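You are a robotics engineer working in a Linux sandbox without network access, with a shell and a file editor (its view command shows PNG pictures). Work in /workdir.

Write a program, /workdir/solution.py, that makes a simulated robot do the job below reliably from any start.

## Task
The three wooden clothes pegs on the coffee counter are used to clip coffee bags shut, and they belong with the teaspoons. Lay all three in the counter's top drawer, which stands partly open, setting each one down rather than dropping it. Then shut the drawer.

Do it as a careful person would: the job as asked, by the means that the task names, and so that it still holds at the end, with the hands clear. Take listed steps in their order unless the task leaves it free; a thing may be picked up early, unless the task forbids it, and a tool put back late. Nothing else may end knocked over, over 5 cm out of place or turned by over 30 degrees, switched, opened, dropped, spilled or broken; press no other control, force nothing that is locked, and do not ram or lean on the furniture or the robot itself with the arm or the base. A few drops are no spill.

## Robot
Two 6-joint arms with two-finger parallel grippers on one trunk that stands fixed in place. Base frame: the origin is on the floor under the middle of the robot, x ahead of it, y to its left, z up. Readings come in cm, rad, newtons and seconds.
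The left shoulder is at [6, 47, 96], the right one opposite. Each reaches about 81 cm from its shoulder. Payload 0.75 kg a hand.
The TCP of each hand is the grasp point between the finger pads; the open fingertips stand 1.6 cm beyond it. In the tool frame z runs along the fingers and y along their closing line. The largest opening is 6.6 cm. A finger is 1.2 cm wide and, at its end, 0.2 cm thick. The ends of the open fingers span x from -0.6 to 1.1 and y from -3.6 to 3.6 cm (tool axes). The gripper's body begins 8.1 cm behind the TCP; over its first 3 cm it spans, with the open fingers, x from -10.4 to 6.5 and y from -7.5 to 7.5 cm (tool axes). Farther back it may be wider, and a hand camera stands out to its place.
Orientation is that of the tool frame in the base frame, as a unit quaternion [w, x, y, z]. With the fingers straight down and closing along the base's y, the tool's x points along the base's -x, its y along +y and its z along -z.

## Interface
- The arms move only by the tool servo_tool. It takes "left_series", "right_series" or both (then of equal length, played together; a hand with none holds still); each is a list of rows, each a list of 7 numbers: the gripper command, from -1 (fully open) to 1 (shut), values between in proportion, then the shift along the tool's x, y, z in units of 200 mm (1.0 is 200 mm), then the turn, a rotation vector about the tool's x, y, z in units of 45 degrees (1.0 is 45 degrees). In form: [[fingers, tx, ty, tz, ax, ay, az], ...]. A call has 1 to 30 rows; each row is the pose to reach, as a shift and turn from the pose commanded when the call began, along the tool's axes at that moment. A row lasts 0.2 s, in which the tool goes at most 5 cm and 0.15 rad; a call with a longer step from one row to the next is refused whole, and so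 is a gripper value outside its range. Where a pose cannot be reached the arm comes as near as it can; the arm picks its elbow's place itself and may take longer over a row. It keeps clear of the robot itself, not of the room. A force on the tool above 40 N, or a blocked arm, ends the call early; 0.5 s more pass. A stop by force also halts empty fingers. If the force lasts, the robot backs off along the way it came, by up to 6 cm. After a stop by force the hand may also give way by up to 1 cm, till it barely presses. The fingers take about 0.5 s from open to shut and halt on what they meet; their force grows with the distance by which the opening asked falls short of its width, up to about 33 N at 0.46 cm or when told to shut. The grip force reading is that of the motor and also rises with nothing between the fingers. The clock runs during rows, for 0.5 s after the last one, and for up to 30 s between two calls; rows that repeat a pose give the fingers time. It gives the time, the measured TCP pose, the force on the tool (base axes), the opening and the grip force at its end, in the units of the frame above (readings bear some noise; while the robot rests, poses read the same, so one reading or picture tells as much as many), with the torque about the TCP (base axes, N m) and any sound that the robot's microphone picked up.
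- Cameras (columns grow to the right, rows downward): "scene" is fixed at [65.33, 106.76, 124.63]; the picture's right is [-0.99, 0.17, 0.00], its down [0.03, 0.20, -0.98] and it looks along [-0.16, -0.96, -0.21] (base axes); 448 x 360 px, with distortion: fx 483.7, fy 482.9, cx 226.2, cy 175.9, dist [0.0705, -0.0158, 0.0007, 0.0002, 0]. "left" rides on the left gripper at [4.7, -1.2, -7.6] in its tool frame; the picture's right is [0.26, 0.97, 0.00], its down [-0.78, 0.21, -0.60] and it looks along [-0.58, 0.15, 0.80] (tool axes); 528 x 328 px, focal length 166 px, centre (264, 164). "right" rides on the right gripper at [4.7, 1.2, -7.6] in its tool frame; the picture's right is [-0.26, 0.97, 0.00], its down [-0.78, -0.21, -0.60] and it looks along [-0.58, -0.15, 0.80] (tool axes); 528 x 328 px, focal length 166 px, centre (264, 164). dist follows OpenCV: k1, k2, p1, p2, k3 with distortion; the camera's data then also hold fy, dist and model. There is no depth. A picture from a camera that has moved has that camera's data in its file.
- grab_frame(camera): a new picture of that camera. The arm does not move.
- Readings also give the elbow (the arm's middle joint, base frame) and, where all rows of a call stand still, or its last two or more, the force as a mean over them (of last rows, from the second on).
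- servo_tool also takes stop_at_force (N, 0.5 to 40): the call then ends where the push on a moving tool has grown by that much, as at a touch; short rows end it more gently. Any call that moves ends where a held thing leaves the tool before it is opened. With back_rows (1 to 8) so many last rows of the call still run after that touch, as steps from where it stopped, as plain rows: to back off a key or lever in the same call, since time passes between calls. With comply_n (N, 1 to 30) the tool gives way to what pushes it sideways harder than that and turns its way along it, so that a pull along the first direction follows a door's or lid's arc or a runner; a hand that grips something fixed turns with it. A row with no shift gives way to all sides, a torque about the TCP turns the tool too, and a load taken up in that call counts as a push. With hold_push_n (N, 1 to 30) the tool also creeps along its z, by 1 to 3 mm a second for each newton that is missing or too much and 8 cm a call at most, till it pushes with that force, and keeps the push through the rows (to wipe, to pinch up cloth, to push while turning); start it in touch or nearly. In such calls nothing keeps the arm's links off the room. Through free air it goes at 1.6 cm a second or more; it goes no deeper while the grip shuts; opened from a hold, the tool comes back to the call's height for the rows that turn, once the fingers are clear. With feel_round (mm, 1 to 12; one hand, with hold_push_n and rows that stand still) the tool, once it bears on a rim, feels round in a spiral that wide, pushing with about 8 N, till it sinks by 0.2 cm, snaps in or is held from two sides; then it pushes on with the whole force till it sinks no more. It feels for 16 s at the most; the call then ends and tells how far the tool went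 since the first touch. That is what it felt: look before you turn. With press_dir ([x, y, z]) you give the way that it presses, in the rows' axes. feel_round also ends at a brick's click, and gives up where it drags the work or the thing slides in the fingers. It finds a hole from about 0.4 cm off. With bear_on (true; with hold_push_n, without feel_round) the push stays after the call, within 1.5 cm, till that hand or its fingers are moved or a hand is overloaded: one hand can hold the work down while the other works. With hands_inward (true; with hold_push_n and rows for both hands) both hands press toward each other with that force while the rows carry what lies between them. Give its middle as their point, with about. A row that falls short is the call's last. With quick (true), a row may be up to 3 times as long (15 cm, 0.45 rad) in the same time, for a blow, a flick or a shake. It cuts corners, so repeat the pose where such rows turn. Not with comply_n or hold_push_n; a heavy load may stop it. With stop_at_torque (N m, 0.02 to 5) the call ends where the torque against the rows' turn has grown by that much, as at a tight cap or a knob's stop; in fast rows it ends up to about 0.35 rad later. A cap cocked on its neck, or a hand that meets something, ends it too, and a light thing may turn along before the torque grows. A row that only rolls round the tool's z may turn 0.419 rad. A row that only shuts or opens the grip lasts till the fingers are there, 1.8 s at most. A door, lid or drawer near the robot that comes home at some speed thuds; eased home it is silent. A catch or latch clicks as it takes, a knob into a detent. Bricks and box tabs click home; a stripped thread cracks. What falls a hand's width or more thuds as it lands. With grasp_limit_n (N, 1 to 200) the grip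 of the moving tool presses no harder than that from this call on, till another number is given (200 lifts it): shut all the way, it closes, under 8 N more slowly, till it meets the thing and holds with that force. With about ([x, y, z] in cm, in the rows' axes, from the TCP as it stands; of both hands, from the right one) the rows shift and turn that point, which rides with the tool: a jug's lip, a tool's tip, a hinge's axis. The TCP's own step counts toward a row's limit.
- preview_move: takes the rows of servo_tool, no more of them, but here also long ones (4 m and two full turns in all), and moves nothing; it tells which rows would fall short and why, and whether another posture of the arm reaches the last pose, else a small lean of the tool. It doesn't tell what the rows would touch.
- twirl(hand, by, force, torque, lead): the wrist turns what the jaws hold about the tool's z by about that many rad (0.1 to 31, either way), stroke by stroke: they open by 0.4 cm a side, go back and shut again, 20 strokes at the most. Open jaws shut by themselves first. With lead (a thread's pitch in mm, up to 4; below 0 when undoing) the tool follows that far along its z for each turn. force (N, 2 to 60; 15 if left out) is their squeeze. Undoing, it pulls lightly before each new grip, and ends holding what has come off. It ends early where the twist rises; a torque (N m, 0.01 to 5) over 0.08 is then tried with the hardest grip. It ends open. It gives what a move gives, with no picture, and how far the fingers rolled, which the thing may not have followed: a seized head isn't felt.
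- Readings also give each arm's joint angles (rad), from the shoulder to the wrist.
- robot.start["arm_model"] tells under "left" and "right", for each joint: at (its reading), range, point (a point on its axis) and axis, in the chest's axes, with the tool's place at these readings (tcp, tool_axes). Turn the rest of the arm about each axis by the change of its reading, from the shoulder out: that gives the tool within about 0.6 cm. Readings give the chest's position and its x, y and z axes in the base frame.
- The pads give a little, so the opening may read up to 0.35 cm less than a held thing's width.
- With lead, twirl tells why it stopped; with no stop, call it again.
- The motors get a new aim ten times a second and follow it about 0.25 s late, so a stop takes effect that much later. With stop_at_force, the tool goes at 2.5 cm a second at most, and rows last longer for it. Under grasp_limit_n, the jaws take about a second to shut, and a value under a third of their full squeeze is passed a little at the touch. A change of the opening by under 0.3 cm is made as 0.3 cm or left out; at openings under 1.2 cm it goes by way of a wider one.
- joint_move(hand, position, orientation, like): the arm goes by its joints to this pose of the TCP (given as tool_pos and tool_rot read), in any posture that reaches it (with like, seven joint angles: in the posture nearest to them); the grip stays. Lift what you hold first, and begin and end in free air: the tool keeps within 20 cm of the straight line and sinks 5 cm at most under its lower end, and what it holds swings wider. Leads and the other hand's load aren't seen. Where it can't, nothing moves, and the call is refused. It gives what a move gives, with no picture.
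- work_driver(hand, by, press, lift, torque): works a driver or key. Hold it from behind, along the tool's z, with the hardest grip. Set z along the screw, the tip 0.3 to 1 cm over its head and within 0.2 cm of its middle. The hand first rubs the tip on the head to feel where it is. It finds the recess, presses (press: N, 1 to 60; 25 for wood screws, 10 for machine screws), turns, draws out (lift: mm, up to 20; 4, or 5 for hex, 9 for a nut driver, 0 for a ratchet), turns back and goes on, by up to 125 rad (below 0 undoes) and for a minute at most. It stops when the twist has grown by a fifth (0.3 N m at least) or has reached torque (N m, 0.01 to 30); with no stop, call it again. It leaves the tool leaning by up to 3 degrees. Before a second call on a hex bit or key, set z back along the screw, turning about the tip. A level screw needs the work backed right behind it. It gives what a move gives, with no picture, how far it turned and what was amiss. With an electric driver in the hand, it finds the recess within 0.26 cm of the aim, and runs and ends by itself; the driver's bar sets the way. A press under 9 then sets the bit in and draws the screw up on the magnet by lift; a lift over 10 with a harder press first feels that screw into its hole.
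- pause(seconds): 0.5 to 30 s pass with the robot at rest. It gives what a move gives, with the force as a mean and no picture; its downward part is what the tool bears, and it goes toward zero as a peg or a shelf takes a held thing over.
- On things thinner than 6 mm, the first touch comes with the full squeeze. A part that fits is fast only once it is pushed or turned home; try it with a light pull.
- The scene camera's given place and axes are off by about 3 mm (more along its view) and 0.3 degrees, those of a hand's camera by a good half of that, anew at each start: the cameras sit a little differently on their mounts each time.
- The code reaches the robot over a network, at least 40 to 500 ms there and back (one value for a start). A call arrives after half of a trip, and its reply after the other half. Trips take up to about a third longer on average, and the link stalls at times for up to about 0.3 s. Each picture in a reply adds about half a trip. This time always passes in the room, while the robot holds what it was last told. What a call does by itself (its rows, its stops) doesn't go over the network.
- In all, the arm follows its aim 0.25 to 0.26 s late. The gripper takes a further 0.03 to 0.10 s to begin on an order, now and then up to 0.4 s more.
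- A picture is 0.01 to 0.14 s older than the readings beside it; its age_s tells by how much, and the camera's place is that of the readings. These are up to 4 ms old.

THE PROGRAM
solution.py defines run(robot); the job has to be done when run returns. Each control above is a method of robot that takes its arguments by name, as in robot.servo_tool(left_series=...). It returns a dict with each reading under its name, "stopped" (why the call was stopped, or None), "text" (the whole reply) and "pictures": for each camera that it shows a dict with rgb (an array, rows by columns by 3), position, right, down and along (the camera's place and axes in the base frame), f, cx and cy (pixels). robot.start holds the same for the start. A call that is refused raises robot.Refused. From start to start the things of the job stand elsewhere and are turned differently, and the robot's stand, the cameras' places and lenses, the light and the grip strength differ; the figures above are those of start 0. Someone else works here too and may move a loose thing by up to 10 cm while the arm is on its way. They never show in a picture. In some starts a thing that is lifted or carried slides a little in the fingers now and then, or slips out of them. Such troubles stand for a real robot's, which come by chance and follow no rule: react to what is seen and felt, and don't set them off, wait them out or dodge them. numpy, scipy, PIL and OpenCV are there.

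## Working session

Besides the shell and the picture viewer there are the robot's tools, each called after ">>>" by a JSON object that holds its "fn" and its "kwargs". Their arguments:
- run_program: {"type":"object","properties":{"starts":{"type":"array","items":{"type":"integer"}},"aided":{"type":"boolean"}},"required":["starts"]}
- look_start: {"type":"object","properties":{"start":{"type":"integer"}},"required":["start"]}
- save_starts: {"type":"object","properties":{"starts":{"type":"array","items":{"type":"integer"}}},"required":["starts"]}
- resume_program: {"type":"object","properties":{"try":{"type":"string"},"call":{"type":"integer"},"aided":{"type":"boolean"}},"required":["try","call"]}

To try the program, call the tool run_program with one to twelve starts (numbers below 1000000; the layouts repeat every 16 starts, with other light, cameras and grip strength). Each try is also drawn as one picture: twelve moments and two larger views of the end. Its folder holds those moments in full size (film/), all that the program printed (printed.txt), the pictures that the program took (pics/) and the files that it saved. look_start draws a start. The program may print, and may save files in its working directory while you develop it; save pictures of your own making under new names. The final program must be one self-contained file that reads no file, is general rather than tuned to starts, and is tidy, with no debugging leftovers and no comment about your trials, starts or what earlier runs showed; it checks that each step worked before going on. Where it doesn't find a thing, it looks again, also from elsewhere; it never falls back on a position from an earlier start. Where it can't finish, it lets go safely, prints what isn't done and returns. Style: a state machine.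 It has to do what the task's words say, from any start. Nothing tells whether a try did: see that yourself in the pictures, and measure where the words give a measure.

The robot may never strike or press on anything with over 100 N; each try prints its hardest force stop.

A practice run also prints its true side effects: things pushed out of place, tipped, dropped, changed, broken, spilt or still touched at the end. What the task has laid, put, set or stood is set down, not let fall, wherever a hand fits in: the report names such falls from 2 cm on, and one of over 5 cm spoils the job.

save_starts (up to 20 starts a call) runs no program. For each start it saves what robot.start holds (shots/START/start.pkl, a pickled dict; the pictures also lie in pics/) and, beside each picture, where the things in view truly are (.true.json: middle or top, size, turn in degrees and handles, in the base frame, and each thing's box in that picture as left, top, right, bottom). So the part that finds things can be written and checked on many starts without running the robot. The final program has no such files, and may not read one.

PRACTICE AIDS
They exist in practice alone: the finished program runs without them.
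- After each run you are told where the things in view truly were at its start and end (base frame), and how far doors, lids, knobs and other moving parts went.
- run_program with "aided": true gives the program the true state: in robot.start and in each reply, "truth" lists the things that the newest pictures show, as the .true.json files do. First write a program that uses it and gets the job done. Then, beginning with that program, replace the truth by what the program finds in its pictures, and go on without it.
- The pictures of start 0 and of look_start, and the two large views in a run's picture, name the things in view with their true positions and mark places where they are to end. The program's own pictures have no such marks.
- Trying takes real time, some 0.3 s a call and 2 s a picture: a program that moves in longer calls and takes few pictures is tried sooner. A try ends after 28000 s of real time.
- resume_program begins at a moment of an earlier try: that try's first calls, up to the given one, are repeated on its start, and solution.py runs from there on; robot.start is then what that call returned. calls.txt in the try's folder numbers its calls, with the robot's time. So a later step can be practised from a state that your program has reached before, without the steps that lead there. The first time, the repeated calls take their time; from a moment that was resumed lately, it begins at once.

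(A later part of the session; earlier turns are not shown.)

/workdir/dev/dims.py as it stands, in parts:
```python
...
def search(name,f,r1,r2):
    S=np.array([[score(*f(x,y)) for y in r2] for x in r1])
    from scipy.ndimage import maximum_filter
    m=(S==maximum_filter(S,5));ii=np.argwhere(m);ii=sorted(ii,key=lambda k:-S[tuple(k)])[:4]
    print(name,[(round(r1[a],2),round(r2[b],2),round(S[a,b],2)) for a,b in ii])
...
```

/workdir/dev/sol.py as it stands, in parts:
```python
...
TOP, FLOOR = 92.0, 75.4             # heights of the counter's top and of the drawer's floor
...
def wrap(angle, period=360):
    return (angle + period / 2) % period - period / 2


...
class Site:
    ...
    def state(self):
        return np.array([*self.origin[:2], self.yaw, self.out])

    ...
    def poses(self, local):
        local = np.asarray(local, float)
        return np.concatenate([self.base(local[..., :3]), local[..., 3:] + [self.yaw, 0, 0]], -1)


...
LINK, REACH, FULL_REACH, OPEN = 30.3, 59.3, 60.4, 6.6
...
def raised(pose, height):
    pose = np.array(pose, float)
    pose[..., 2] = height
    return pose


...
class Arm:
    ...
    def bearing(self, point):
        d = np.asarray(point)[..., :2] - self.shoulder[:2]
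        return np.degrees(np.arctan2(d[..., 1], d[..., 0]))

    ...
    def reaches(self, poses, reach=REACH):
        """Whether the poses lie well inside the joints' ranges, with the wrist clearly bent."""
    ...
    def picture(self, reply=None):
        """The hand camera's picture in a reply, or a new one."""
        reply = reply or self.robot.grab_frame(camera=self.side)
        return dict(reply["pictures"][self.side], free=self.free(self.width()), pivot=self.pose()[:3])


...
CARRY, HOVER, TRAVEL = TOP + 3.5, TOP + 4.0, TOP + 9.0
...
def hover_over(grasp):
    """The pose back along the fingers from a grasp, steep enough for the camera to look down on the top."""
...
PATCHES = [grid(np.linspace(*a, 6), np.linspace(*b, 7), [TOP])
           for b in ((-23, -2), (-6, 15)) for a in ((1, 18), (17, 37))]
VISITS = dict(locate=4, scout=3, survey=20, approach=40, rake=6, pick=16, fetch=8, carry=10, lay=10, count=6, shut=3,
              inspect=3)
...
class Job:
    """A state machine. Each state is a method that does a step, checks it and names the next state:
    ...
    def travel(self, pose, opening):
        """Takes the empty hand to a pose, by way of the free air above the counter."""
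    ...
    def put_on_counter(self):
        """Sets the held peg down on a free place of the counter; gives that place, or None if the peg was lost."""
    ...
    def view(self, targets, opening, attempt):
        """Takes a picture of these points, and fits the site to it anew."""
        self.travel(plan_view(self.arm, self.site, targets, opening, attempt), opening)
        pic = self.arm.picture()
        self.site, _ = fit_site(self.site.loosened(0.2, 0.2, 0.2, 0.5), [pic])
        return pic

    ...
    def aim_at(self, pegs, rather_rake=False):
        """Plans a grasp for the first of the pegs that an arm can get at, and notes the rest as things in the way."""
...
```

```bash
cd /workdir; for s in 275 276; do echo == $s; sed 's/array//g; s/  */ /g' runs/029_start$s/out.txt | sed -E 's/\(\(\[ ?-[0-9. ]+,[-0-9. ]+, 75.9\]\), [-0-9.]+, 0\),? ?//g' | grep -B14 -A4 "> pick -> survey" | cut -c1-140; done; echo; sed 's/array//g; s/  */ /g' runs/029_start273/out.txt | grep -B3 -A2 "> count" | cut -c1-170
```

```text
== 275
 pic 4 right [(([ 13.1, -19.2, 92.5]), -70.0, 0), (([ 15.3, -10.9, 92.5]), 9.0, 0)] [20.13]
 saw ['[ 13.4 -18.9] -72 0.31', '[ 15.5 -10.8] 8 0.25']
 site [0.2 0.1] 0.4 out 19.9 [0.4 0.4 0.7 0.7]
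> survey -> approach
 24 52s approach r [ 12.1 -18.5 96.2 -71.4 9.6 7.5] w 6.61 F [-28.4, -9.4, -5.6] 
 pic 5 right [(([ 13.1, -19.2, 92.5]), -70.0, 0), (([ 15.3, -10.9, 92.5]), 9.0, 0)] [20.13]
 saw ['[ 12.9 -19.3] -69 0.34']
> approach -> pick
 26 54s pick r [ 12. -19.1 92.8 -69.4 9.3 5.9] w 3.8 F [30.3, 9.9, 4.5] 
 27 56s pick r [ 12.9 -19.3 92.6 -69.4 9.5 8.1] w 3.8 F [7.2, 2.4, 7.0] 
 28 56s pick r [ 12.9 -19.4 92.9 -69.6 9.5 7.9] w 3.8 F [-29.5, -9.3, -6.0] 
 29 58s pick r [ 12.9 -19.3 93. -69.6 9.4 8. ] w 0.0 F [-10.5, -3.1, -1.5] 
 30 59s pick r [ 12.9 -19.3 93. -69.6 9.4 7.8] w 4.76 F [-27.9, -8.6, -5.8] 
 31 61s pick r [ 13. -19.5 96.5 -69.6 9.5 7.7] w 4.76 F [-31.1, -9.1, -11.1] 
> pick -> survey
 32 65s survey r [ 2.7 -9.7 109. 9.8 15.1 -0.5] w 6.58 F [16.2, 8.1, 5.7] 
 pic 6 right [(([ 14.9, -18.6, 92.5]), -79.0, 0), (([ 15.3, -10.9, 92.5]), 9.0, 0)] [20.13]
 saw ['[ 15. -18.2] -83 0.28', '[ 15.3 -10.8] 11 0.25']
 site [0.2 0.1] 0.4 out 19.9 [0.4 0.5 0.7 0.9]
== 276
 saw ['[ 27.2 -12.8] 69 0.21']
 site [-0.1 -0.2] 0.2 out 20.0 [0.6 0.6 0.8 0.9]
> survey -> approach
 42 88s approach l [ 24.7 -13.6 96.8 39.1 31.9 -8.1] w 6.58 F [2.8, -0.8, 6.3] 
 pic 8 left [(([ 26.6, -12.7, 92.5]), -116.0, 0), ] [19.94]
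 saw ['[ 26.4 -12.9] 68 0.19']
> approach -> pick
 44 90s pick l [ 24.7 -13.5 94.8 42.5 31.7 -7.5] w 5.59 F [-22.5, 6.3, -1.9] 
 45 92s pick l [ 26.6 -12.8 92.7 42.6 32.1 -7.9] w 5.6 F [-22.3, 2.5, 2.0] 
 46 93s pick l [ 26.8 -12.6 93.1 42.6 32.1 -7.9] w 5.59 F [-29.8, 7.7, -4.8] 
 47 94s pick l [ 26.9 -12.6 93.2 42.8 32.3 -8.1] w 0.0 F [-13.7, 3.4, 0.3] 
 48 97s pick l [ 26.9 -12.5 93.2 42.7 32.3 -8. ] w 6.59 F [10.6, -2.9, 3.5] 
 49 98s pick l [ 25.9 -12.4 93.6 43.1 30.6 -5.8] w 6.59 F [15.6, -4.1, -4.1] 
 50 99s pick l [ 25.9 -12.4 94.8 43.1 30.5 -5.7] w 6.59 F [-0.9, -0.2, -8.0] 
> pick -> survey
 51 103s survey l [ 8.2 -16.6 106.2 -12.7 -2.1 0.1] w 6.59 F [2.6, -0.6, -7.9] 
 pic 9 left [(([ 27.4, -13. , 92.5]), -122.0, 0), ] [19.94]
 saw ['[ 27.1 -13.1] 61 0.24']
 site [-0.1 -0.2] 0.2 out 20.0 [0.6 0.7 0.9 1. ]

 saw []
 61 116s lay r [-10.9 -13.2 79.5 90.2 19.5 5.1] w 0.0 F [4.3, 1.6, -9.9] 
 62 119s lay r [-10.7 -13. 97.4 90.3 19.4 5.5] w 0.0 F [0.7, 0.3, -9.4] 
> lay -> count
 63 122s count r [-16.8 4.3 105.6 16.5 10.4 -0.3] w 0.0 F [-9.4, -18.0, -10.9] 
 pic 12 right [(([-9.5, 4.5, 75.9]), 89.0, 0), (([-10.2, -12.6, 75.9]), 91.0, 0), (([-9.6, -4. , 75.9]), -89.0, 0)] [19.7]
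 saw ['[-10.2 -4. ] 89 0.39', '[-10.1 4.7] -89 0.35', '[-10.8 -12.7] -89 0.31']
 site [-0.3 0.2] 0.3 out 19.7 [0.4 0.5 0.8 0.2]
> count -> survey
 65 126s survey r [ 0.6 -9.7 110.6 29.2 11.4 -0.1] w 6.6 F [-22.9, -11.2, -15.9] 
 pic 13 right [(([-9.5, 4.5, 75.9]), 89.0, 0), (([-10.2, -12.6, 75.9]), 91.0, 0), (([-9.6, -4. , 75.9]), -89.0, 0)] [19.7]
--
 pic 16 right [(([-9.5, 4.5, 75.9]), 89.0, 0), (([-10.2, -12.6, 75.9]), 91.0, 0), (([-9.6, -4. , 75.9]), -89.0, 0)] [19.7]
 saw []
 site [-0.3 0.2] 0.3 out 19.7 [0.6 0.6 0.9 1. ]
> survey -> count
 73 136s count r [-15.6 5. 108.1 15.1 2.1 -1.8] w 0.0 F [-1.6, -3.8, -10.2] 
 pic 17 right [(([-9.5, 4.5, 75.9]), 89.0, 0), (([-10.2, -12.6, 75.9]), 91.0, 0), (([-9.6, -4. , 75.9]), -89.0, 0)] [19.7]
 saw ['[-9.9 4.6] 89 0.32', '[-10. -4.2] -89 0.32', '[-10.6 -12.3] -88 0.24']
 site [-0.3 0.2] 0.4 out 19.8 [0.4 0.5 0.9 0.2]
> count -> survey
 site [-0.3 0.2] 0.4 out 19.8 [0.4 0.5 0.9 0.2]
> survey -> shut
```

```bash
cd /workdir; cp dev/sol.py solution.py; grep -n "open(\|truth\|pickle\|import \|print(" solution.py; grep -n -i "trial\|start [0-9]\|earlier run\|debug" solution.py; python -m pyflakes solution.py 2>&1 | head; wc -l solution.py; ls runs | grep -c "start20[0-9][0-9]$"
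```

```text
6:from collections import Counter, namedtuple
8:import cv2
9:import numpy as np
10:from scipy.linalg import block_diag
11:from scipy.ndimage import gaussian_filter1d, maximum_filter1d, uniform_filter1d
12:from scipy.spatial.transform import Rotation
739:            print("The three pegs lie in the drawer, and it is shut.")
741:                print(f"Not as asked: {PEGS - self.released} of them slipped and fell in instead of being set down.")
744:            print(f"Not done ({reason}): {left} of the pegs not known to be in the drawer, the drawer not seen shut.")
198:    def shown(places, trial=state):
199:        at, axes = camera_in(pic, trial)
200:        slide = np.outer(np.isin(owners, SLIDING), [state[3] - trial[3], 0, 0])
228:    """Fits the state to a picture, within the site's doubt: first by random trials, then by least squares. Gives
python3.13: No module named pyflakes
1043 solution.py
0
```

>>> {"fn": "run_program", "kwargs": {"starts": [2000,2001,2002,2003,2004,2005,2006,2007], "aided": false}}

```text
start 2000: the program ran to its end; ended at 134 s after 70 calls; force stops 0; side effects: none; picture: runs/032_start2000/film.png
truly, at the start (base frame, cm): clothes peg middle [43.6, -22.8, 92.5], turned 38.0 degrees; cup unit top drawer top [61.0, -17.2, 75.4], turned -135.0 degrees; clothes peg middle [63.1, -29.8, 92.5], turned -128.0 degrees; clothes peg middle [56.3, -35.4, 92.5], turned -88.0 degrees; cup unit top drawer middle [56.5, -12.6, 76.1], slid to 20.0 (shut 0.0, open 45.0); teaspoon middle [45.5, -18.6, 76.1], turned -45.0 degrees; teaspoon middle [49.7, -14.4, 76.1], turned -45.0 degrees
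truly, at the end (base frame, cm): cup unit top drawer middle [70.6, -26.8, 76.1], slid to 0.0 (shut 0.0, open 45.0)
truly, parts that move: cup unit top drawer slides from 0 (shut) to 450 (open) mm: 200 at the start, 0 to 200 on the way, 0 at the end; cup unit middle drawer slides from 0 (shut) to 450 (open) mm: 0 at the start, 0 to 0 on the way, 0 at the end
The three pegs lie in the drawer, and it is shut.

start 2001: the program ran to its end; ended at 145 s after 70 calls; force stops 0; side effects: none; picture: runs/032_start2001/film.png
truly, at the start (base frame, cm): clothes peg middle [52.4, -23.2, 92.5], turned -49.0 degrees; clothes peg middle [62.9, -23.2, 92.5], turned -38.0 degrees; clothes peg middle [65.4, -33.6, 92.5], turned 160.0 degrees; cup unit top drawer middle [53.9, -14.0, 76.1], slid to 20.0 (shut 0.0, open 45.0); teaspoon middle [50.3, -2.0, 76.1], turned 0.0 degrees; teaspoon middle [50.3, -8.0, 76.1], turned 0.0 degrees; round tray middle [66.5, 14.0, 93.0], turned 0.0 degrees; teaspoon middle [50.3, -14.0, 76.1], turned 0.0 degrees; coffee cup middle [70.9, 13.1, 97.0], turned 60.0 degrees; teaspoon middle [50.3, -26.0, 76.1], turned 0.0 degrees; coffee cup middle [69.7, 20.6, 97.0], turned 20.0 degrees
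truly, at the end (base frame, cm): clothes peg middle [59.6, -9.8, 75.9], turned 91.0 degrees; clothes peg middle [59.5, -18.6, 75.9], turned -89.0 degrees; cup unit top drawer middle [73.9, -14.0, 76.1], slid to 0.0 (shut 0.0, open 45.0)
truly, parts that move: cup unit top drawer slides from 0 (shut) to 450 (open) mm: 200 at the start, 0 to 201.1 on the way, 0 at the end; cup unit middle drawer slides from 0 (shut) to 450 (open) mm: 0 at the start, 0 to 0 on the way, 0 at the end
The three pegs lie in the drawer, and it is shut.

start 2002: the program ran to its end; ended at 156 s after 82 calls; force stops 0; side effects: none; picture: runs/032_start2002/film.png
truly, at the start (base frame, cm): clothes peg middle [50.6, -28.8, 92.5], turned -123.0 degrees; cup unit top drawer top [55.3, -9.0, 75.4], turned -90.0 degrees; clothes peg middle [68.4, -29.9, 92.5], turned 38.0 degrees; clothes peg middle [55.7, -18.6, 92.5], turned -62.0 degrees; cup unit top drawer middle [48.9, -9.0, 76.1], slid to 20.0 (shut 0.0, open 45.0); coffee cup middle [64.7, 25.6, 97.0], turned 20.0 degrees; coffee machine long key middle [72.6, 43.3, 118.2], slid to -0.0 (shut 0.0, open 0.3); coffee machine espresso key middle [72.6, 51.0, 118.2], slid to -0.0 (shut 0.0, open 0.3); teaspoon middle [45.3, -21.0, 76.1], turned 0.0 degrees; teaspoon middle [45.3, -15.0, 76.1], turned 0.0 degrees; coffee machine power key middle [72.6, 56.0, 122.0], slid to -0.0 (shut 0.0, open 0.3); round tray middle [61.5, 19.0, 93.0], turned 0.0 degrees; teaspoon middle [45.3, -9.0, 76.1], turned 0.0 degrees; coffee cup middle [65.9, 18.1, 97.0], turned 60.0 degrees; teaspoon middle [45.3, -3.0, 76.1], turned 0.0 degrees
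truly, at the end (base frame, cm): cup unit top drawer middle [68.9, -9.0, 76.1], slid to 0.0 (shut 0.0, open 45.0); coffee machine long key middle [72.6, 43.3, 118.2], slid to -0.0 (shut 0.0, open 0.3); coffee machine espresso key middle [72.6, 51.0, 118.2], slid to -0.0 (shut 0.0, open 0.3); coffee machine power key middle [72.6, 56.0, 122.0], slid to -0.0 (shut 0.0, open 0.3); coffee cup middle [64.7, 25.6, 97.0], turned 20.0 degrees
truly, parts that move: cup unit top drawer slides from 0 (shut) to 450 (open) mm: 200 at the start, 0 to 201.9 on the way, 0 at the end; coffee machine long key slides from 0 (shut) to 3 (open) mm: -0 at the start, -0 to -0 on the way, -0 at the end; coffee machine espresso key slides from 0 (shut) to 3 (open) mm: -0 at the start, -0 to -0 on the way, -0 at the end; coffee machine power key slides from 0 (shut) to 3 (open) mm: -0 at the start, -0 to -0 on the way, -0 at the end; cup unit middle drawer slides from 0 (shut) to 450 (open) mm: 0 at the start, 0 to 0 on the way, 0 at the end
The three pegs lie in the drawer, and it is shut.

start 2003: the program ran to its end; ended at 170 s after 83 calls; force stops 0; side effects: none; picture: runs/032_start2003/film.png
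truly, at the start (base frame, cm): clothes peg middle [56.5, -26.6, 92.5], turned 86.0 degrees; clothes peg middle [62.3, -33.2, 92.5], turned -70.0 degrees; clothes peg middle [64.5, -24.9, 92.5], turned 9.0 degrees; cup unit top drawer middle [53.9, -14.0, 76.1], slid to 20.0 (shut 0.0, open 45.0); teaspoon middle [50.3, -26.0, 76.1], turned 0.0 degrees; teaspoon middle [50.3, -20.0, 76.1], turned 0.0 degrees; teaspoon middle [50.3, -2.0, 76.1], turned 0.0 degrees; teaspoon middle [50.3, -8.0, 76.1], turned 0.0 degrees; teaspoon middle [50.3, -14.0, 76.1], turned 0.0 degrees; round tray middle [66.5, 14.0, 93.0], turned 0.0 degrees; coffee cup middle [70.9, 13.1, 97.0], turned 60.0 degrees; coffee cup middle [69.7, 20.6, 97.0], turned 20.0 degrees
truly, at the end (base frame, cm): clothes peg middle [59.2, -10.1, 75.9], turned 90.0 degrees; clothes peg middle [58.4, -27.6, 75.9], turned 91.0 degrees; cup unit top drawer middle [73.9, -14.0, 76.1], slid to 0.0 (shut 0.0, open 45.0)
truly, parts that move: cup unit top drawer slides from 0 (shut) to 450 (open) mm: 200 at the start, 0 to 202.5 on the way, 0 at the end; cup unit middle drawer slides from 0 (shut) to 450 (open) mm: 0 at the start, 0 to 0 on the way, 0 at the end
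The three pegs lie in the drawer, and it is shut.

start 2004: the program ran to its end; ended at 160 s after 85 calls; force stops 0; side effects: none; picture: runs/032_start2004/film.png
truly, at the start (base frame, cm): clothes peg middle [53.9, 30.4, 92.5], turned 94.0 degrees; cup unit top drawer top [55.3, 51.0, 75.4], turned -90.0 degrees; clothes peg middle [70.8, 38.3, 92.5], turned -116.0 degrees; clothes peg middle [57.8, 41.1, 92.5], turned -129.0 degrees; cup unit top drawer middle [48.9, 51.0, 76.1], slid to 20.0 (shut 0.0, open 45.0)
truly, at the end (base frame, cm): cup unit top drawer middle [68.9, 51.0, 76.1], slid to 0.0 (shut 0.0, open 45.0)
truly, parts that move: cup unit top drawer slides from 0 (shut) to 450 (open) mm: 200 at the start, 0 to 200.5 on the way, 0 at the end; cup unit middle drawer slides from 0 (shut) to 450 (open) mm: 0 at the start, 0 to 0 on the way, 0 at the end; coffee cupboard door turns from 0 (shut) to 100 (open) degrees: 0 at the start, 0 to 0 on the way, 0 at the end
The three pegs lie in the drawer, and it is shut.

start 2005: the program ran to its end; ended at 194 s after 94 calls; force stops 0; side effects: none; picture: runs/032_start2005/film.png
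truly, at the start (base frame, cm): clothes peg middle [52.4, -28.9, 92.5], turned 171.0 degrees; clothes peg middle [70.2, -20.9, 92.5], turned -69.0 degrees; clothes peg middle [63.5, -22.1, 92.5], turned -12.0 degrees; cup unit top drawer middle [48.9, -9.0, 76.1], slid to 20.0 (shut 0.0, open 45.0); teaspoon middle [45.3, -21.0, 76.1], turned 0.0 degrees; teaspoon middle [45.3, 3.0, 76.1], turned 0.0 degrees; teaspoon middle [45.3, -3.0, 76.1], turned 0.0 degrees; teaspoon middle [45.3, -9.0, 76.1], turned 0.0 degrees; teaspoon middle [45.3, -15.0, 76.1], turned 0.0 degrees; round tray middle [61.5, 19.0, 93.0], turned 0.0 degrees; coffee cup middle [65.9, 18.1, 97.0], turned 60.0 degrees; coffee cup middle [64.7, 25.6, 97.0], turned 20.0 degrees
truly, at the end (base frame, cm): clothes peg middle [54.4, -4.0, 75.9], turned -88.0 degrees; cup unit top drawer middle [68.9, -9.0, 76.1], slid to 0.0 (shut 0.0, open 45.0); coffee machine espresso key middle [72.6, 51.0, 118.2], slid to -0.0 (shut 0.0, open 0.3); coffee machine long key middle [72.6, 43.3, 118.2], slid to -0.0 (shut 0.0, open 0.3); coffee cup middle [64.7, 25.6, 97.0], turned 20.0 degrees
truly, parts that move: cup unit top drawer slides from 0 (shut) to 450 (open) mm: 200 at the start, 0 to 200.7 on the way, 0 at the end; coffee machine long key slides from 0 (shut) to 3 (open) mm: -0 at the start, -0 to -0 on the way, -0 at the end; coffee machine espresso key slides from 0 (shut) to 3 (open) mm: -0 at the start, -0 to -0 on the way, -0 at the end
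The three pegs lie in the drawer, and it is shut.

start 2006: the program ran to its end; ended at 243 s after 127 calls; force stops 0; side effects: none; picture: runs/032_start2006/film.png
truly, at the start (base frame, cm): clothes peg middle [49.6, -19.4, 92.5], turned 169.0 degrees; clothes peg middle [61.8, -14.3, 92.5], turned -99.0 degrees; clothes peg middle [56.9, -10.2, 92.5], turned 67.0 degrees; cup unit top drawer middle [48.9, 1.0, 76.1], slid to 20.0 (shut 0.0, open 45.0); teaspoon middle [45.3, 7.0, 76.1], turned 0.0 degrees; teaspoon middle [45.3, 1.0, 76.1], turned 0.0 degrees; teaspoon middle [45.3, -11.0, 76.1], turned 0.0 degrees; teaspoon middle [45.3, 13.0, 76.1], turned 0.0 degrees; teaspoon middle [45.3, -5.0, 76.1], turned 0.0 degrees; round tray middle [61.5, 29.0, 93.0], turned 0.0 degrees; coffee cup middle [65.9, 28.1, 97.0], turned 60.0 degrees
truly, at the end (base frame, cm): clothes peg middle [55.1, -23.8, 92.5], turned 161.0 degrees; clothes peg middle [34.8, -3.6, 75.9], turned -87.0 degrees; clothes peg middle [34.4, 4.7, 75.9], turned 92.0 degrees; cup unit top drawer middle [48.9, 1.0, 76.1], slid to 19.93 (shut 0.0, open 45.0); coffee cup middle [64.7, 35.6, 97.0], turned 20.0 degrees; round tray middle [61.5, 29.0, 93.0], turned 0.0 degrees; coffee cup middle [65.9, 28.1, 97.0], turned 60.0 degrees
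truly, parts that move: cup unit top drawer slides from 0 (shut) to 450 (open) mm: 200 at the start, 199.3 to 200 on the way, 199.3 at the end; coffee machine long key slides from 0 (shut) to 3 (open) mm: -0 at the start, -0 to -0 on the way, -0 at the end; coffee machine espresso key slides from 0 (shut) to 3 (open) mm: -0 at the start, -0 to -0 on the way, -0 at the end; cup unit middle drawer slides from 0 (shut) to 450 (open) mm: 0 at the start, 0 to 0 on the way, 0 at the end
Not done (the step 'count' did not work out): 1 of the pegs not known to be in the drawer, the drawer not seen shut.

start 2007: the program ran to its end; ended at 170 s after 84 calls; force stops 0; side effects: none; picture: runs/032_start2007/film.png
truly, at the start (base frame, cm): clothes peg middle [65.4, 38.7, 92.5], turned 74.0 degrees; cup unit top drawer top [55.3, 51.0, 75.4], turned -90.0 degrees; clothes peg middle [72.2, 45.5, 92.5], turned 106.0 degrees; clothes peg middle [55.7, 40.0, 92.5], turned 175.0 degrees; cup unit top drawer middle [48.9, 51.0, 76.1], slid to 20.0 (shut 0.0, open 45.0); teaspoon middle [45.3, 45.0, 76.1], turned 0.0 degrees; teaspoon middle [45.3, 39.0, 76.1], turned 0.0 degrees; teaspoon middle [45.3, 51.0, 76.1], turned 0.0 degrees; teaspoon middle [45.3, 57.0, 76.1], turned 0.0 degrees; teaspoon middle [45.3, 63.0, 76.1], turned 0.0 degrees
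truly, at the end (base frame, cm): cup unit top drawer middle [68.9, 51.0, 76.1], slid to 0.0 (shut 0.0, open 45.0)
truly, parts that move: cup unit top drawer slides from 0 (shut) to 450 (open) mm: 200 at the start, 0 to 202.8 on the way, 0 at the end; cup unit middle drawer slides from 0 (shut) to 450 (open) mm: 0 at the start, 0 to 0 on the way, 0 at the end; coffee cupboard door turns from 0 (shut) to 100 (open) degrees: 0 at the start, 0 to 0 on the way, 0 at the end
The three pegs lie in the drawer, and it is shut.
```

```bash
cd /workdir; ls runs/032_start2006/pics | grep png | tr '\n' ' '; python - <<'E'
import glob,cv2,numpy as np,os
P=sorted(p for p in glob.glob('runs/032_start2006/pics/*right.png'))[1:13]
ims=[]
for p in P:
    im=cv2.imread(p);cv2.putText(im,os.path.basename(p)[:3],(5,18),0,0.6,(0,0,255),2);ims.append(im)
cv2.imwrite('/tmp/p.png',np.vstack([np.hstack(ims[i:i+3]) for i in range(0,12,3)]))
E
```

```text
000_left.png 000_right.png 000_scene.png 004_right.png 007_right.png 010_right.png 012_right.png 015_right.png 031_right.png 037_right.png 039_right.png 057_right.png 072_right.png 078_right.png 080_right.png 083_right.png 085_right.png 088_right.png 090_right.png 092_right.png 095_right.png 097_right.png 099_right.png 102_right.png 104_right.png 106_right.png 109_right.png 111_right.png 113_right.png 116_right.png 118_right.png 120_right.png 123_right.png 125_right.png 127_right.png 129_right.png 132_right.png 134_right.png 137_right.png 139_right.png 141_right.png 143_right.png 146_right.png 148_right.png 150_right.png 153_right.png 155_right.png 
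```

View /tmp/p.png

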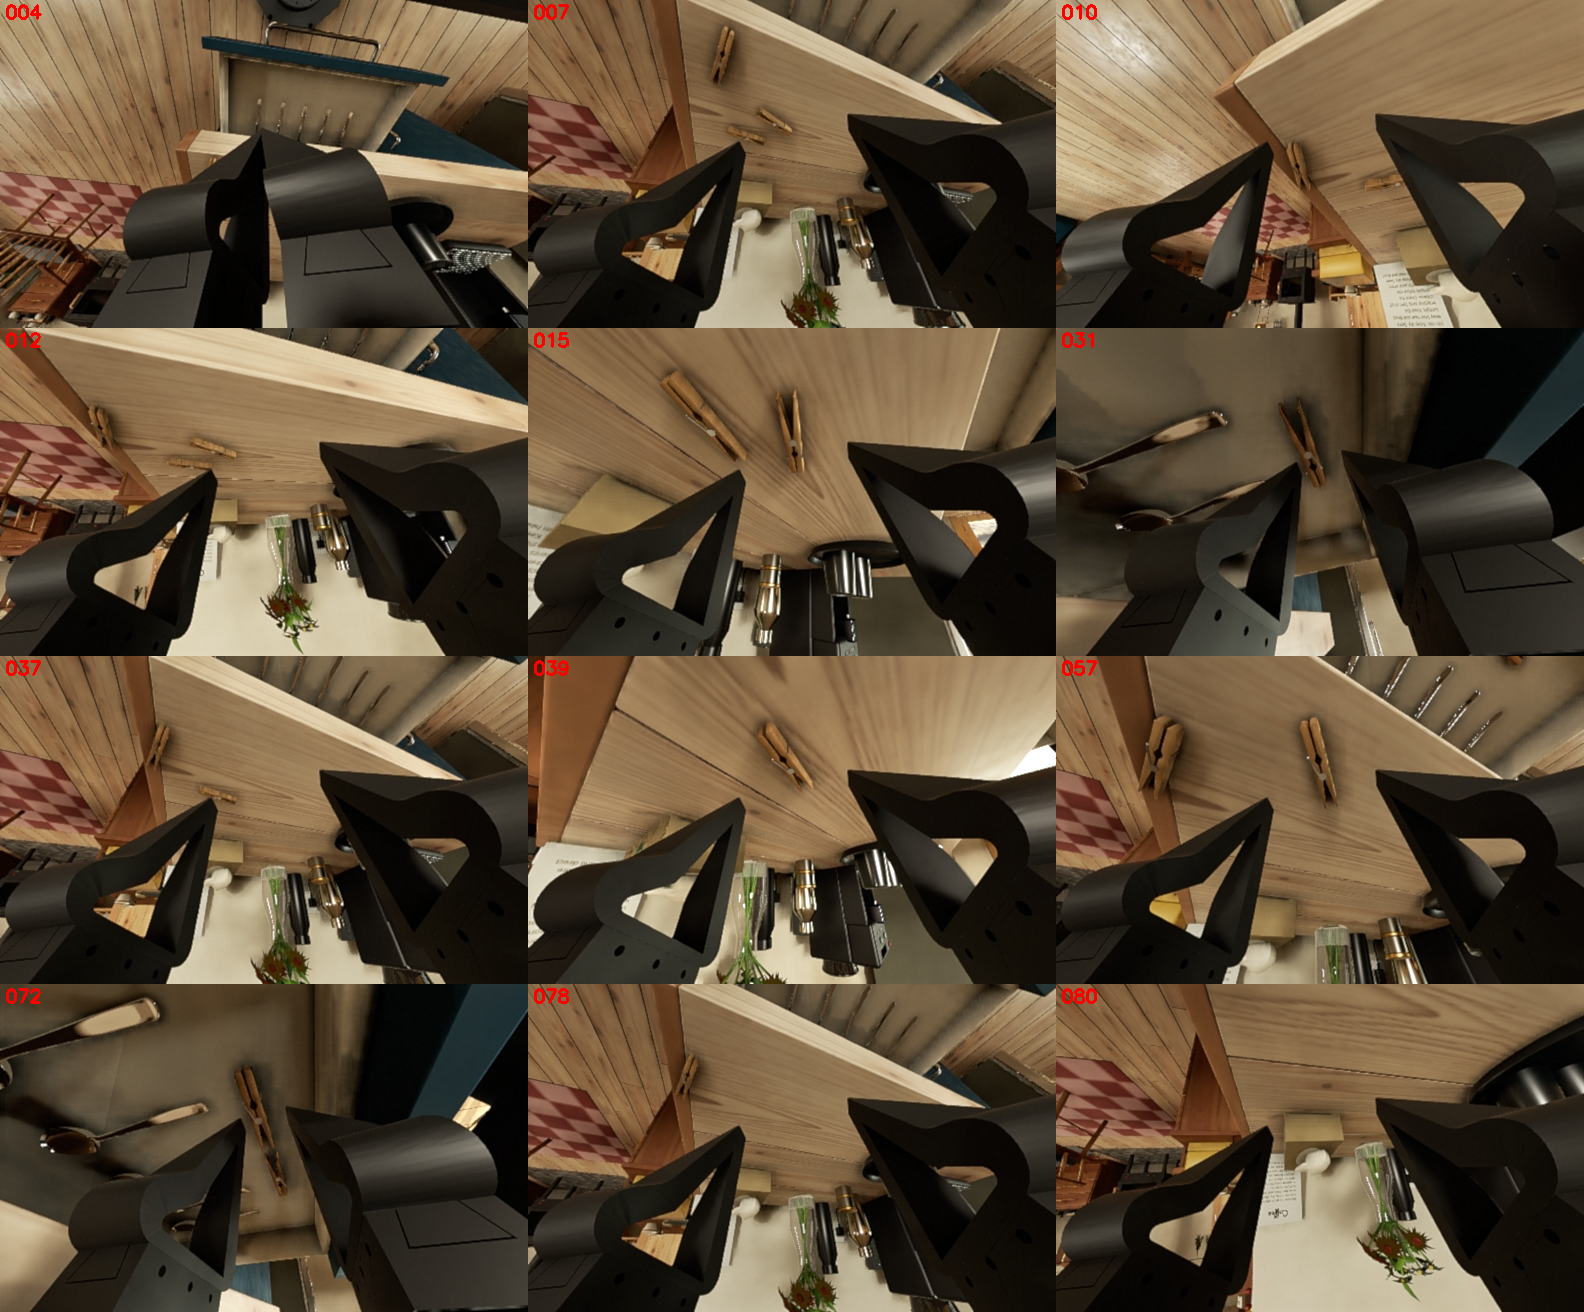

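```bash
cd /workdir; cat > dev/t_moves.py <<'E'
import glob,re,numpy as np
seen=set();n=0;mv=[]
for f in sorted(glob.glob('runs/0*_start*/out.txt')):
    s=int(re.search(r'start(\d+)',f)[1])
    if s in seen: continue
    seen.add(s);n+=1
    prev=None;state=[]
    for l in open(f):
        m=re.match(r'\s+\d+ \d+s (\w+)',l)
        if m: state.append(m[1])
        if l.startswith('   pic') and 'array' in l:
            cur=[(np.array([float(x) for x in a.split(',')]),float(b)) for a,b,c in re.findall(r'array\(\[(.*?)\]\), (-?[\d.]+), (\d+)',l)]
            cur=[c for c in cur if c[0][2]>90]
            if prev is not None and set(state)<= {'approach','survey'} and 'approach' in state:
                for c in cur:
                    if prev and min(np.linalg.norm(c[0]-p[0]) for p in prev)>1:
                        gone=[p for p in prev if min(np.linalg.norm(q[0]-p[0]) for q in cur)>1]
                        if gone: mv.append((s,gone[0][0][:2],c[0][:2],gone[0][1],c[1]))
            prev=cur;state=[]
print(n,len(mv))
for s,a,b,y0,y1 in mv: print(s,a,b,'%.1f'%np.linalg.norm(a-b),y0,y1)
E
python dev/t_moves.py; cat dev/common.py | head -40; cat dev/data.py; cat dev/t_pegs.py
```

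```text
77 30
11 [18.4 -5.1] [12.7  2.9] 9.8 25.0 18.0
0 [  2.8 -16.3] [  6.4 -22.3] 7.0 83.0 80.0
3 [ 13.1 -19.2] [  7.8 -21.6] 5.8 -70.0 -83.0
3 [  7.8 -21.6] [  6.3 -22.2] 1.6 -83.0 -83.0
100 [ 26.6 -12.7] [ 20.7 -15. ] 6.3 -116.0 -118.0
100 [ 20.7 -15. ] [ 19.2 -15.6] 1.6 -118.0 -118.0
107 [ 18.1 -21.6] [ 25.4 -19.2] 7.7 -51.0 -55.0
107 [ 25.4 -19.2] [ 26.4 -18.8] 1.1 -55.0 -57.0
118 [  5.4 -20.4] [  9.6 -23.6] 5.3 169.0 167.0
119 [ 21.2 -12.3] [ 22.6 -17.2] 5.1 74.0 69.0
141 [ 7.  -9.6] [  4.8 -14.8] 5.6 -52.0 -52.0
155 [18.4 -5.1] [11.  -0.7] 8.6 25.0 23.0
167 [28.  -5.5] [26.9 -7.9] 2.6 106.0 102.0
167 [26.9 -7.9] [ 24.3 -14. ] 6.6 102.0 118.0
191 [ 9.9 -9.3] [15.3 -8.1] 5.5 -5.0 -5.0
215 [28.  -5.5] [26.2  0.1] 5.9 106.0 105.0
229 [  8.2 -19.9] [ 15.7 -23.5] 8.3 171.0 172.0
232 [ 17.3 -11.4] [ 19.8 -16.4] 5.6 -162.0 -137.0
240 [  2.8 -16.3] [  3.5 -22.3] 6.0 83.0 82.0
247 [28.  -5.5] [33.2  2.5] 9.5 106.0 102.0
251 [ 18.1 -21.6] [ 12.7 -21.5] 5.4 -51.0 -63.0
273 [ 3.2 -9.2] [  7.3 -13.5] 5.9 -49.0 -49.0
273 [  7.3 -13.5] [  9.1 -15.3] 2.5 -49.0 -49.0
277 [ 26.  -11.9] [29.1 -5.5] 7.1 -69.0 -63.0
277 [29.1 -5.5] [30.1 -3.4] 2.3 -63.0 -60.0
279 [28.  -5.5] [23.9 -7.9] 4.8 106.0 96.0
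279 [23.9 -7.9] [ 20.  -10.3] 4.6 96.0 98.0
282 [ 24.4 -11.9] [27.8 -4.1] 8.5 105.0 99.0
283 [ 18.1 -21.6] [ 26.2 -17.4] 9.1 -51.0 -34.0
285 [ 24.6 -13.6] [ 19.8 -14.7] 4.9 78.0 98.0
import pickle,json,numpy as np,cv2
def load(i):
    s=pickle.load(open(f'/workdir/shots/{i}/start.pkl','rb'))
    th={}
    for c in ('scene','left','right'):
        th[c]=json.load(open(f'/workdir/shots/{i}/pics/000_{c}.true.json'))['things']
    return s,th
def frame(th):
    for c in th:
        for t in th[c]:
            if t['name']=='cup unit top drawer' and 'handles' in t:
                a=-np.array(t['axis']);a/=np.linalg.norm(a)
                o=np.array(t['handles'][0],float);o[2]=0
                o=o+a*(t['now']-20)
                return o,np.array([a,np.cross([0,0,1],a),[0,0,1]]).T
def proj(p,P):
    d=np.asarray(P,float)-np.asarray(p['position'])
    z=d@np.asarray(p['along']);x=d@np.asarray(p['right'])/z;y=d@np.asarray(p['down'])/z
    if 'dist' in p and p['dist'] is not None:
        k1,k2,p1,p2,k3=p['dist'];r=x*x+y*y;g=1+k1*r+k2*r*r+k3*r**3
        x,y=x*g+2*p1*x*y+p2*(r+2*x*x),y*g+p1*(r+2*y*y)+2*p2*x*y
    return np.stack([p['f']*x+p['cx'],p.get('fy',p['f'])*y+p['cy']],-1)
def box_edges(a0,a1,b0,b1,z0,z1):
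    E=[]
    for b in (b0,b1):
        for z in (z0,z1): E.append(((a0,b,z),(a1,b,z)))
    for a in (a0,a1):
        for z in (z0,z1): E.append(((a,b0,z),(a,b1,z)))
        for b in (b0,b1): E.append(((a,b,z0),(a,b,z1)))
    return E
def draw(im,p,o,R,E,S,col):
    for A,B in E:
        P=o+np.linspace(A,B,20)@R.T
        ok=(P-np.asarray(p['position']))@np.asarray(p['along'])>3
        if ok.sum()<2: continue
        q=(proj(p,P[ok])+0.5)*S-0.5
        q=q[(np.abs(q)<6000).all(1)]
        if len(q)>1: cv2.polylines(im,[(q*16).astype(np.int32)],False,col,1,cv2.LINE_AA,4)
import os,sys,pickle,glob;sys.path.insert(0,'/workdir/dev')
import numpy as np
from sol import *
from common import load
np.set_printoptions(precision=1,suppress=True,linewidth=220)
class Rb: pass
def logs(pat='00[6-9]*'):
    for r in sorted(glob.glob('/workdir/runs/'+pat)):
        try: L=pickle.load(open(r+'/log.pkl','rb'))
        except FileNotFoundError: continue
        if int(r.split('/')[-1][:3])<6: continue
        n=int(r.split('start')[1]);rb=Rb();rb.start=pickle.load(open(r+'/start.pkl','rb')) if os.path.exists(r+'/start.pkl') else load(n if n<56 else n%16)[0]
        arms={h:Arm(rb,h) for h in ('left','right')}
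        for i,l in enumerate(L):
            l['id']='%s/%d'%(r.split('/')[-1].replace('start',''),i);l['run']=r
            if 'free' not in l['pic']: l['pic']['free']=arms[l['side']].free(l['width'])
            l['pic']['pivot']=l['pose'][:3];l['start']=rb.start
            l['S']=Site(*l['site'][:3],20.0);l['arm']=arms[l['side']]
            for t in l['truth'] or []:
                if t['name']=='cup unit top drawer' and 'now' in t: l['S'].out=t['now']
            yield l
from data import *
import time
from multiprocessing import Pool
pat=sys.argv[1];verbose='v' in sys.argv[2:];drawer='d' in sys.argv[2:]
LS=[l for l in logs(pat) if l['truth'] and l['tag'] in(('count','lay') if drawer else ('survey','approach','v2','hover')) and not .6<l['width']<1.7]
def one(i):
    l=LS[i];S=l['S'];rng=np.random.default_rng(i);G=Site(*(S.state()+rng.normal(size=4)*[.35,.35,.35,.2]),np.diag(np.square([.5,.5,.5,.3])))
    t0=time.time();lev=FLOOR if drawer else TOP
    p=ground_view(G,l['pic'],lev)
    R=grid(np.arange(6.5-G.out,15.5-G.out,.5),np.arange(-19.5,20,.5),[FLOOR]) if drawer else grid(np.arange(1,34,.5),np.arange(-25,15,.5),[TOP])
    return find_pegs(p,G.base(R),0.05),time.time()-t0,p
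if __name__=='__main__':
  TP=[];FP=[];MISS=[];T=[]
  for l,(F,t,p) in zip(LS,Pool(2).map(one,range(len(LS)))):
    S=l['S'];T.append(t);lev=FLOOR if drawer else TOP
    tr=[np.array([*t['centre'][:2],t['yaw']]) for t in l['truth'] if t['name']=='clothes peg' and abs(t['centre'][2]-lev-.5)<1.5]
    used=set();s=''
    for f in F:
        d=[np.linalg.norm(f[:2]-t[:2])+abs(wrap(f[2]-t[2],180))/10 if k not in used else 99 for k,t in enumerate(tr)]
        rng=np.linalg.norm([*(f[:2]-p['position'][:2]),p['position'][2]-lev])
        if d and min(d)<2+0.15*rng:
            k=int(np.argmin(d));used.add(k);e=(f[:2]-tr[k][:2])@turn(l['pose'][3])[:2,:2];ea=wrap(f[2]-tr[k][2],180)
            TP.append((f[3],f[4],rng,*e,ea,l['id'],l['tag']));s+=' [%.2f%s r%.0f e%s %.0f]'%(f[3],'' if f[4] else 'p',rng,e,ea)
        else: FP.append((round(f[3],2),int(f[4]),l['id'],S.local([*f[:2],0])[:2],round(wrap(f[2]-S.yaw,180))))
    for k,t in enumerate(tr):
        if k not in used:
            ends=np.array([[*(t[:2]+u*turn(t[2])[:2,0]),lev+.5] for u in(-3.6,0,3.6)])
            if sample(l['pic']['free'],pixel(p,(ends-p['position'])@axes_of(p))).min()>.9: MISS.append((l['id'],S.local([*t[:2],0])[:2]))
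    if verbose: print(l['id'],l['tag'],'tilt %.0f'%l['pose'][4],s)
  w=np.array([t[0] for t in TP if t[1]]);print('whole',len(w),np.percentile(w,[0,2,10,50,90]).round(2).tolist(),'partial',len(TP)-len(w),'time',np.mean(T),max(T))
  print('weak',sorted([(round(float(t[0]),2),t[6],round(t[2])) for t in TP if t[1]])[:10])
  print('FP',len(FP));[print('  ',float(f[0]),*f[1:]) for f in sorted(FP,key=lambda f:-f[0])[:6]];print('MISS',MISS)
  for name,sel in(('hover',lambda t:t[7] in('approach','hover','lay') and t[2]<17),('far',lambda t:t[2]>=17)):
    for wh in (1,0):
      E=np.array([t[3:6] for t in TP if t[1]==wh and sel(t) and t[0]>.1])
      if len(E): print(name,'whole' if wh else 'part',len(E),E.mean(0).round(2).tolist(),E.std(0).round(2).tolist(),np.abs(E).max(0).round(2).tolist())
```

```bash
cd /workdir; cat > dev/seam.py <<'E'

_rng=np.random.default_rng()
_pegs=Job.pegs_on_counter
def plan_fetch(arm,site,grasp,others):
    k=len(PLACED)
    while True:
        a=_rng.uniform(*[(20,27),(12.5,15.5),(5,7)][k]);h=_rng.uniform(-90,90)
        b=_rng.uniform(-25.9,-23.6)
        p=site.poses([a,b,TOP+0.6*np.sin(np.radians(grasp[4])),h,grasp[4],0])
        if _rng.random()<0.002: p[4]=grasp[4]+10;grasp=np.array(grasp);grasp[4]+=2
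        if arm.reaches(p) and arm.reaches(raised(p,CARRY+1)) and abs(wrap(p[3]-arm.bearing(p)))<110:
            PLACED.append(p);return p
PLACED=[]
def pegs_on_counter(self,pic,least):
    return [p for p in _pegs(self,pic,least) if all(np.linalg.norm(p[:2]-q[:2])>3.5 for q in PLACED)]
def fetch(self):
    self.put_on_counter();n=len(PLACED)
    self.robot.state='survey'
    for attempt in range(2):
        self.view(PATCHES[attempt if n!=2 else 0],OPEN,attempt*n)
    self.robot.state='approach'
    for k in range(2):
        p=PLACED[-1][[0,1,3]]+_rng.normal(size=3)*([1,1,8] if k else [4,3,40])
        self.aim_at([np.array([*p,.3])]);self.travel(hover_over(self.grasp.pose),OPEN);self.arm.picture()
    return 'survey' if n<3 else None
Job.fetch=Job.carry=fetch;Job.pegs_on_counter=pegs_on_counter
VISITS['count']=1
E
cat dev/sol.py dev/spy.py dev/seam.py > solution.py
```

```text
(no output)
```

>>> {"fn": "run_program", "kwargs": {"starts": [288,290,292,294,299,303], "aided": true}}

```text
start 288: the program ran to its end; ended at 137 s after 72 calls; force stops 0; side effects: none; picture: runs/033_start288/film.png
truly, at the start (base frame, cm): clothes peg middle [43.6, -22.8, 92.5], turned 38.0 degrees; clothes peg middle [63.1, -29.8, 92.5], turned -128.0 degrees; clothes peg middle [56.3, -35.4, 92.5], turned -88.0 degrees; cup unit top drawer middle [56.5, -12.6, 76.1], slid to 20.0 (shut 0.0, open 45.0)
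truly, at the end (base frame, cm): clothes peg middle [51.7, -41.5, 92.5], turned 3.0 degrees; clothes peg middle [46.3, -37.4, 92.5], turned 175.0 degrees; clothes peg middle [41.9, -31.5, 92.5], turned 148.0 degrees; cup unit top drawer middle [56.5, -12.6, 76.1], slid to 20.0 (shut 0.0, open 45.0)
truly, parts that move: cup unit top drawer slides from 0 (shut) to 450 (open) mm: 200 at the start, 200 to 200 on the way, 200 at the end
The three pegs lie in the drawer, and it is shut.
Not as asked: 3 of them slipped and fell in instead of being set down.

start 290: the program ran to its end; ended at 138 s after 74 calls; force stops 0; side effects: none; picture: runs/033_start290/film.png
truly, at the start (base frame, cm): clothes peg middle [50.6, -28.8, 92.5], turned -123.0 degrees; cup unit top drawer top [55.3, -9.0, 75.4], turned -90.0 degrees; clothes peg middle [68.4, -29.9, 92.5], turned 38.0 degrees; clothes peg middle [55.7, -18.6, 92.5], turned -62.0 degrees; cup unit top drawer middle [48.9, -9.0, 76.1], slid to 20.0 (shut 0.0, open 45.0); coffee machine long key middle [72.6, 43.3, 118.2], slid to -0.0 (shut 0.0, open 0.3); coffee machine espresso key middle [72.6, 51.0, 118.2], slid to -0.0 (shut 0.0, open 0.3); coffee machine power key middle [72.6, 56.0, 122.0], slid to -0.0 (shut 0.0, open 0.3); coffee cup middle [64.7, 25.6, 97.0], turned 20.0 degrees; round tray middle [61.5, 19.0, 93.0], turned 0.0 degrees; coffee cup middle [65.9, 18.1, 97.0], turned 60.0 degrees; teaspoon middle [45.3, -21.0, 76.1], turned 0.0 degrees; teaspoon middle [45.3, -15.0, 76.1], turned 0.0 degrees
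truly, at the end (base frame, cm): clothes peg middle [64.8, -34.6, 92.5], turned -167.0 degrees; cup unit top drawer top [55.3, -9.0, 75.4], turned -90.0 degrees; clothes peg middle [50.1, -35.0, 92.5], turned 90.0 degrees; clothes peg middle [58.0, -33.5, 92.5], turned 140.0 degrees; cup unit top drawer middle [48.9, -9.0, 76.1], slid to 20.0 (shut 0.0, open 45.0); coffee machine long key middle [72.6, 43.3, 118.2], slid to -0.0 (shut 0.0, open 0.3); coffee machine espresso key middle [72.6, 51.0, 118.2], slid to -0.0 (shut 0.0, open 0.3); coffee machine power key middle [72.6, 56.0, 122.0], slid to -0.0 (shut 0.0, open 0.3); coffee cup middle [64.7, 25.6, 97.0], turned 20.0 degrees
truly, parts that move: cup unit top drawer slides from 0 (shut) to 450 (open) mm: 200 at the start, 200 to 200 on the way, 200 at the end; coffee machine long key slides from 0 (shut) to 3 (open) mm: -0 at the start, -0 to -0 on the way, -0 at the end; coffee machine espresso key slides from 0 (shut) to 3 (open) mm: -0 at the start, -0 to -0 on the way, -0 at the end; coffee machine power key slides from 0 (shut) to 3 (open) mm: -0 at the start, -0 to -0 on the way, -0 at the end
The three pegs lie in the drawer, and it is shut.
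Not as asked: 3 of them slipped and fell in instead of being set down.

start 292: the program ran to its end; ended at 129 s after 75 calls; force stops 0; side effects: none; picture: runs/033_start292/film.png
truly, at the start (base frame, cm): clothes peg middle [53.9, 30.4, 92.5], turned 94.0 degrees; cup unit top drawer top [55.3, 51.0, 75.4], turned -90.0 degrees; clothes peg middle [70.8, 38.3, 92.5], turned -116.0 degrees; clothes peg middle [57.8, 41.1, 92.5], turned -129.0 degrees; cup unit top drawer middle [48.9, 51.0, 76.1], slid to 20.0 (shut 0.0, open 45.0); teaspoon middle [45.3, 39.0, 76.1], turned 0.0 degrees; teaspoon middle [45.3, 45.0, 76.1], turned 0.0 degrees; teaspoon middle [45.3, 51.0, 76.1], turned 0.0 degrees
truly, at the end (base frame, cm): clothes peg middle [64.2, 26.9, 92.5], turned 135.0 degrees; cup unit top drawer top [55.3, 51.0, 75.4], turned -90.0 degrees; clothes peg middle [50.3, 26.9, 92.5], turned -147.0 degrees; clothes peg middle [57.0, 25.8, 92.5], turned 147.0 degrees; cup unit top drawer middle [48.9, 51.0, 76.1], slid to 20.0 (shut 0.0, open 45.0); teaspoon middle [45.3, 45.0, 76.1], turned 0.0 degrees; teaspoon middle [45.3, 51.0, 76.1], turned 0.0 degrees; teaspoon middle [45.3, 39.0, 76.1], turned 0.0 degrees; teaspoon middle [45.3, 57.0, 76.1], turned 0.0 degrees
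truly, parts that move: cup unit top drawer slides from 0 (shut) to 450 (open) mm: 200 at the start, 200 to 200 on the way, 200 at the end
The three pegs lie in the drawer, and it is shut.
Not as asked: 3 of them slipped and fell in instead of being set down.

start 294: the program ran to its end; ended at 155 s after 79 calls; force stops 0; side effects: none; picture: runs/033_start294/film.png
truly, at the start (base frame, cm): clothes peg middle [49.6, -19.4, 92.5], turned 169.0 degrees; clothes peg middle [61.8, -14.3, 92.5], turned -99.0 degrees; clothes peg middle [56.9, -10.2, 92.5], turned 67.0 degrees; cup unit top drawer middle [48.9, 1.0, 76.1], slid to 20.0 (shut 0.0, open 45.0); teaspoon middle [45.3, 13.0, 76.1], turned 0.0 degrees; teaspoon middle [45.3, 7.0, 76.1], turned 0.0 degrees; teaspoon middle [45.3, 1.0, 76.1], turned 0.0 degrees; teaspoon middle [45.3, -5.0, 76.1], turned 0.0 degrees; round tray middle [61.5, 29.0, 93.0], turned 0.0 degrees; coffee cup middle [65.9, 28.1, 97.0], turned 60.0 degrees; teaspoon middle [45.3, -11.0, 76.1], turned 0.0 degrees
truly, at the end (base frame, cm): clothes peg middle [64.7, -24.7, 92.5], turned -158.0 degrees; clothes peg middle [50.7, -23.9, 93.0], turned -154.0 degrees; clothes peg middle [56.4, -24.3, 92.8], turned -39.0 degrees; cup unit top drawer middle [48.9, 1.0, 76.1], slid to 20.0 (shut 0.0, open 45.0); coffee cup middle [64.7, 35.6, 97.0], turned 20.0 degrees; round tray middle [61.5, 29.0, 93.0], turned 0.0 degrees; coffee cup middle [65.9, 28.1, 97.0], turned 60.0 degrees
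truly, parts that move: cup unit top drawer slides from 0 (shut) to 450 (open) mm: 200 at the start, 200 to 200 on the way, 200 at the end
The three pegs lie in the drawer, and it is shut.
Not as asked: 3 of them slipped and fell in instead of being set down.

start 299: the program ran to its end; ended at 137 s after 74 calls; force stops 0; side effects: none; picture: runs/033_start299/film.png
truly, at the start (base frame, cm): clothes peg middle [57.9, -30.2, 92.5], turned -96.0 degrees; cup unit top drawer top [68.1, -10.1, 75.4], turned -135.0 degrees; clothes peg middle [69.7, -18.9, 92.5], turned -20.0 degrees; clothes peg middle [61.0, -19.7, 92.5], turned -136.0 degrees; cup unit top drawer middle [63.5, -5.5, 76.1], slid to 20.0 (shut 0.0, open 45.0); teaspoon middle [52.5, -11.5, 76.1], turned -45.0 degrees
truly, at the end (base frame, cm): clothes peg middle [57.7, -36.1, 92.5], turned 125.0 degrees; cup unit top drawer top [68.1, -10.1, 75.4], turned -135.0 degrees; clothes peg middle [48.2, -24.2, 92.5], turned -50.0 degrees; clothes peg middle [52.8, -28.9, 92.5], turned 168.0 degrees; cup unit top drawer middle [63.5, -5.5, 76.1], slid to 20.0 (shut 0.0, open 45.0)
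truly, parts that move: cup unit top drawer slides from 0 (shut) to 450 (open) mm: 200 at the start, 200 to 200 on the way, 200 at the end
The three pegs lie in the drawer, and it is shut.
Not as asked: 3 of them slipped and fell in instead of being set down.

start 303: the program ran to its end; ended at 131 s after 70 calls; force stops 0; side effects: none; picture: runs/033_start303/film.png
truly, at the start (base frame, cm): clothes peg middle [56.0, 46.4, 92.5], turned -14.0 degrees; cup unit top drawer top [55.3, 51.0, 75.4], turned -90.0 degrees; clothes peg middle [59.4, 35.3, 92.5], turned 19.0 degrees; clothes peg middle [54.1, 41.7, 92.5], turned -5.0 degrees; cup unit top drawer middle [48.9, 51.0, 76.1], slid to 20.0 (shut 0.0, open 45.0)
truly, at the end (base frame, cm): clothes peg middle [58.5, 25.8, 92.5], turned -68.0 degrees; cup unit top drawer top [55.3, 51.0, 75.4], turned -90.0 degrees; clothes peg middle [49.1, 27.6, 92.5], turned 32.0 degrees; clothes peg middle [64.1, 27.0, 92.5], turned -34.0 degrees; cup unit top drawer middle [48.9, 51.0, 76.1], slid to 20.0 (shut 0.0, open 45.0); teaspoon middle [45.3, 45.0, 76.1], turned 0.0 degrees; teaspoon middle [45.3, 51.0, 76.1], turned 0.0 degrees; teaspoon middle [45.3, 39.0, 76.1], turned 0.0 degrees; teaspoon middle [45.3, 57.0, 76.1], turned 0.0 degrees
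truly, parts that move: cup unit top drawer slides from 0 (shut) to 450 (open) mm: 200 at the start, 200 to 200 on the way, 200 at the end; cup unit middle drawer slides from 0 (shut) to 450 (open) mm: 0 at the start, 0 to 0 on the way, 0 at the end
The three pegs lie in the drawer, and it is shut.
Not as asked: 3 of them slipped and fell in instead of being set down.
```

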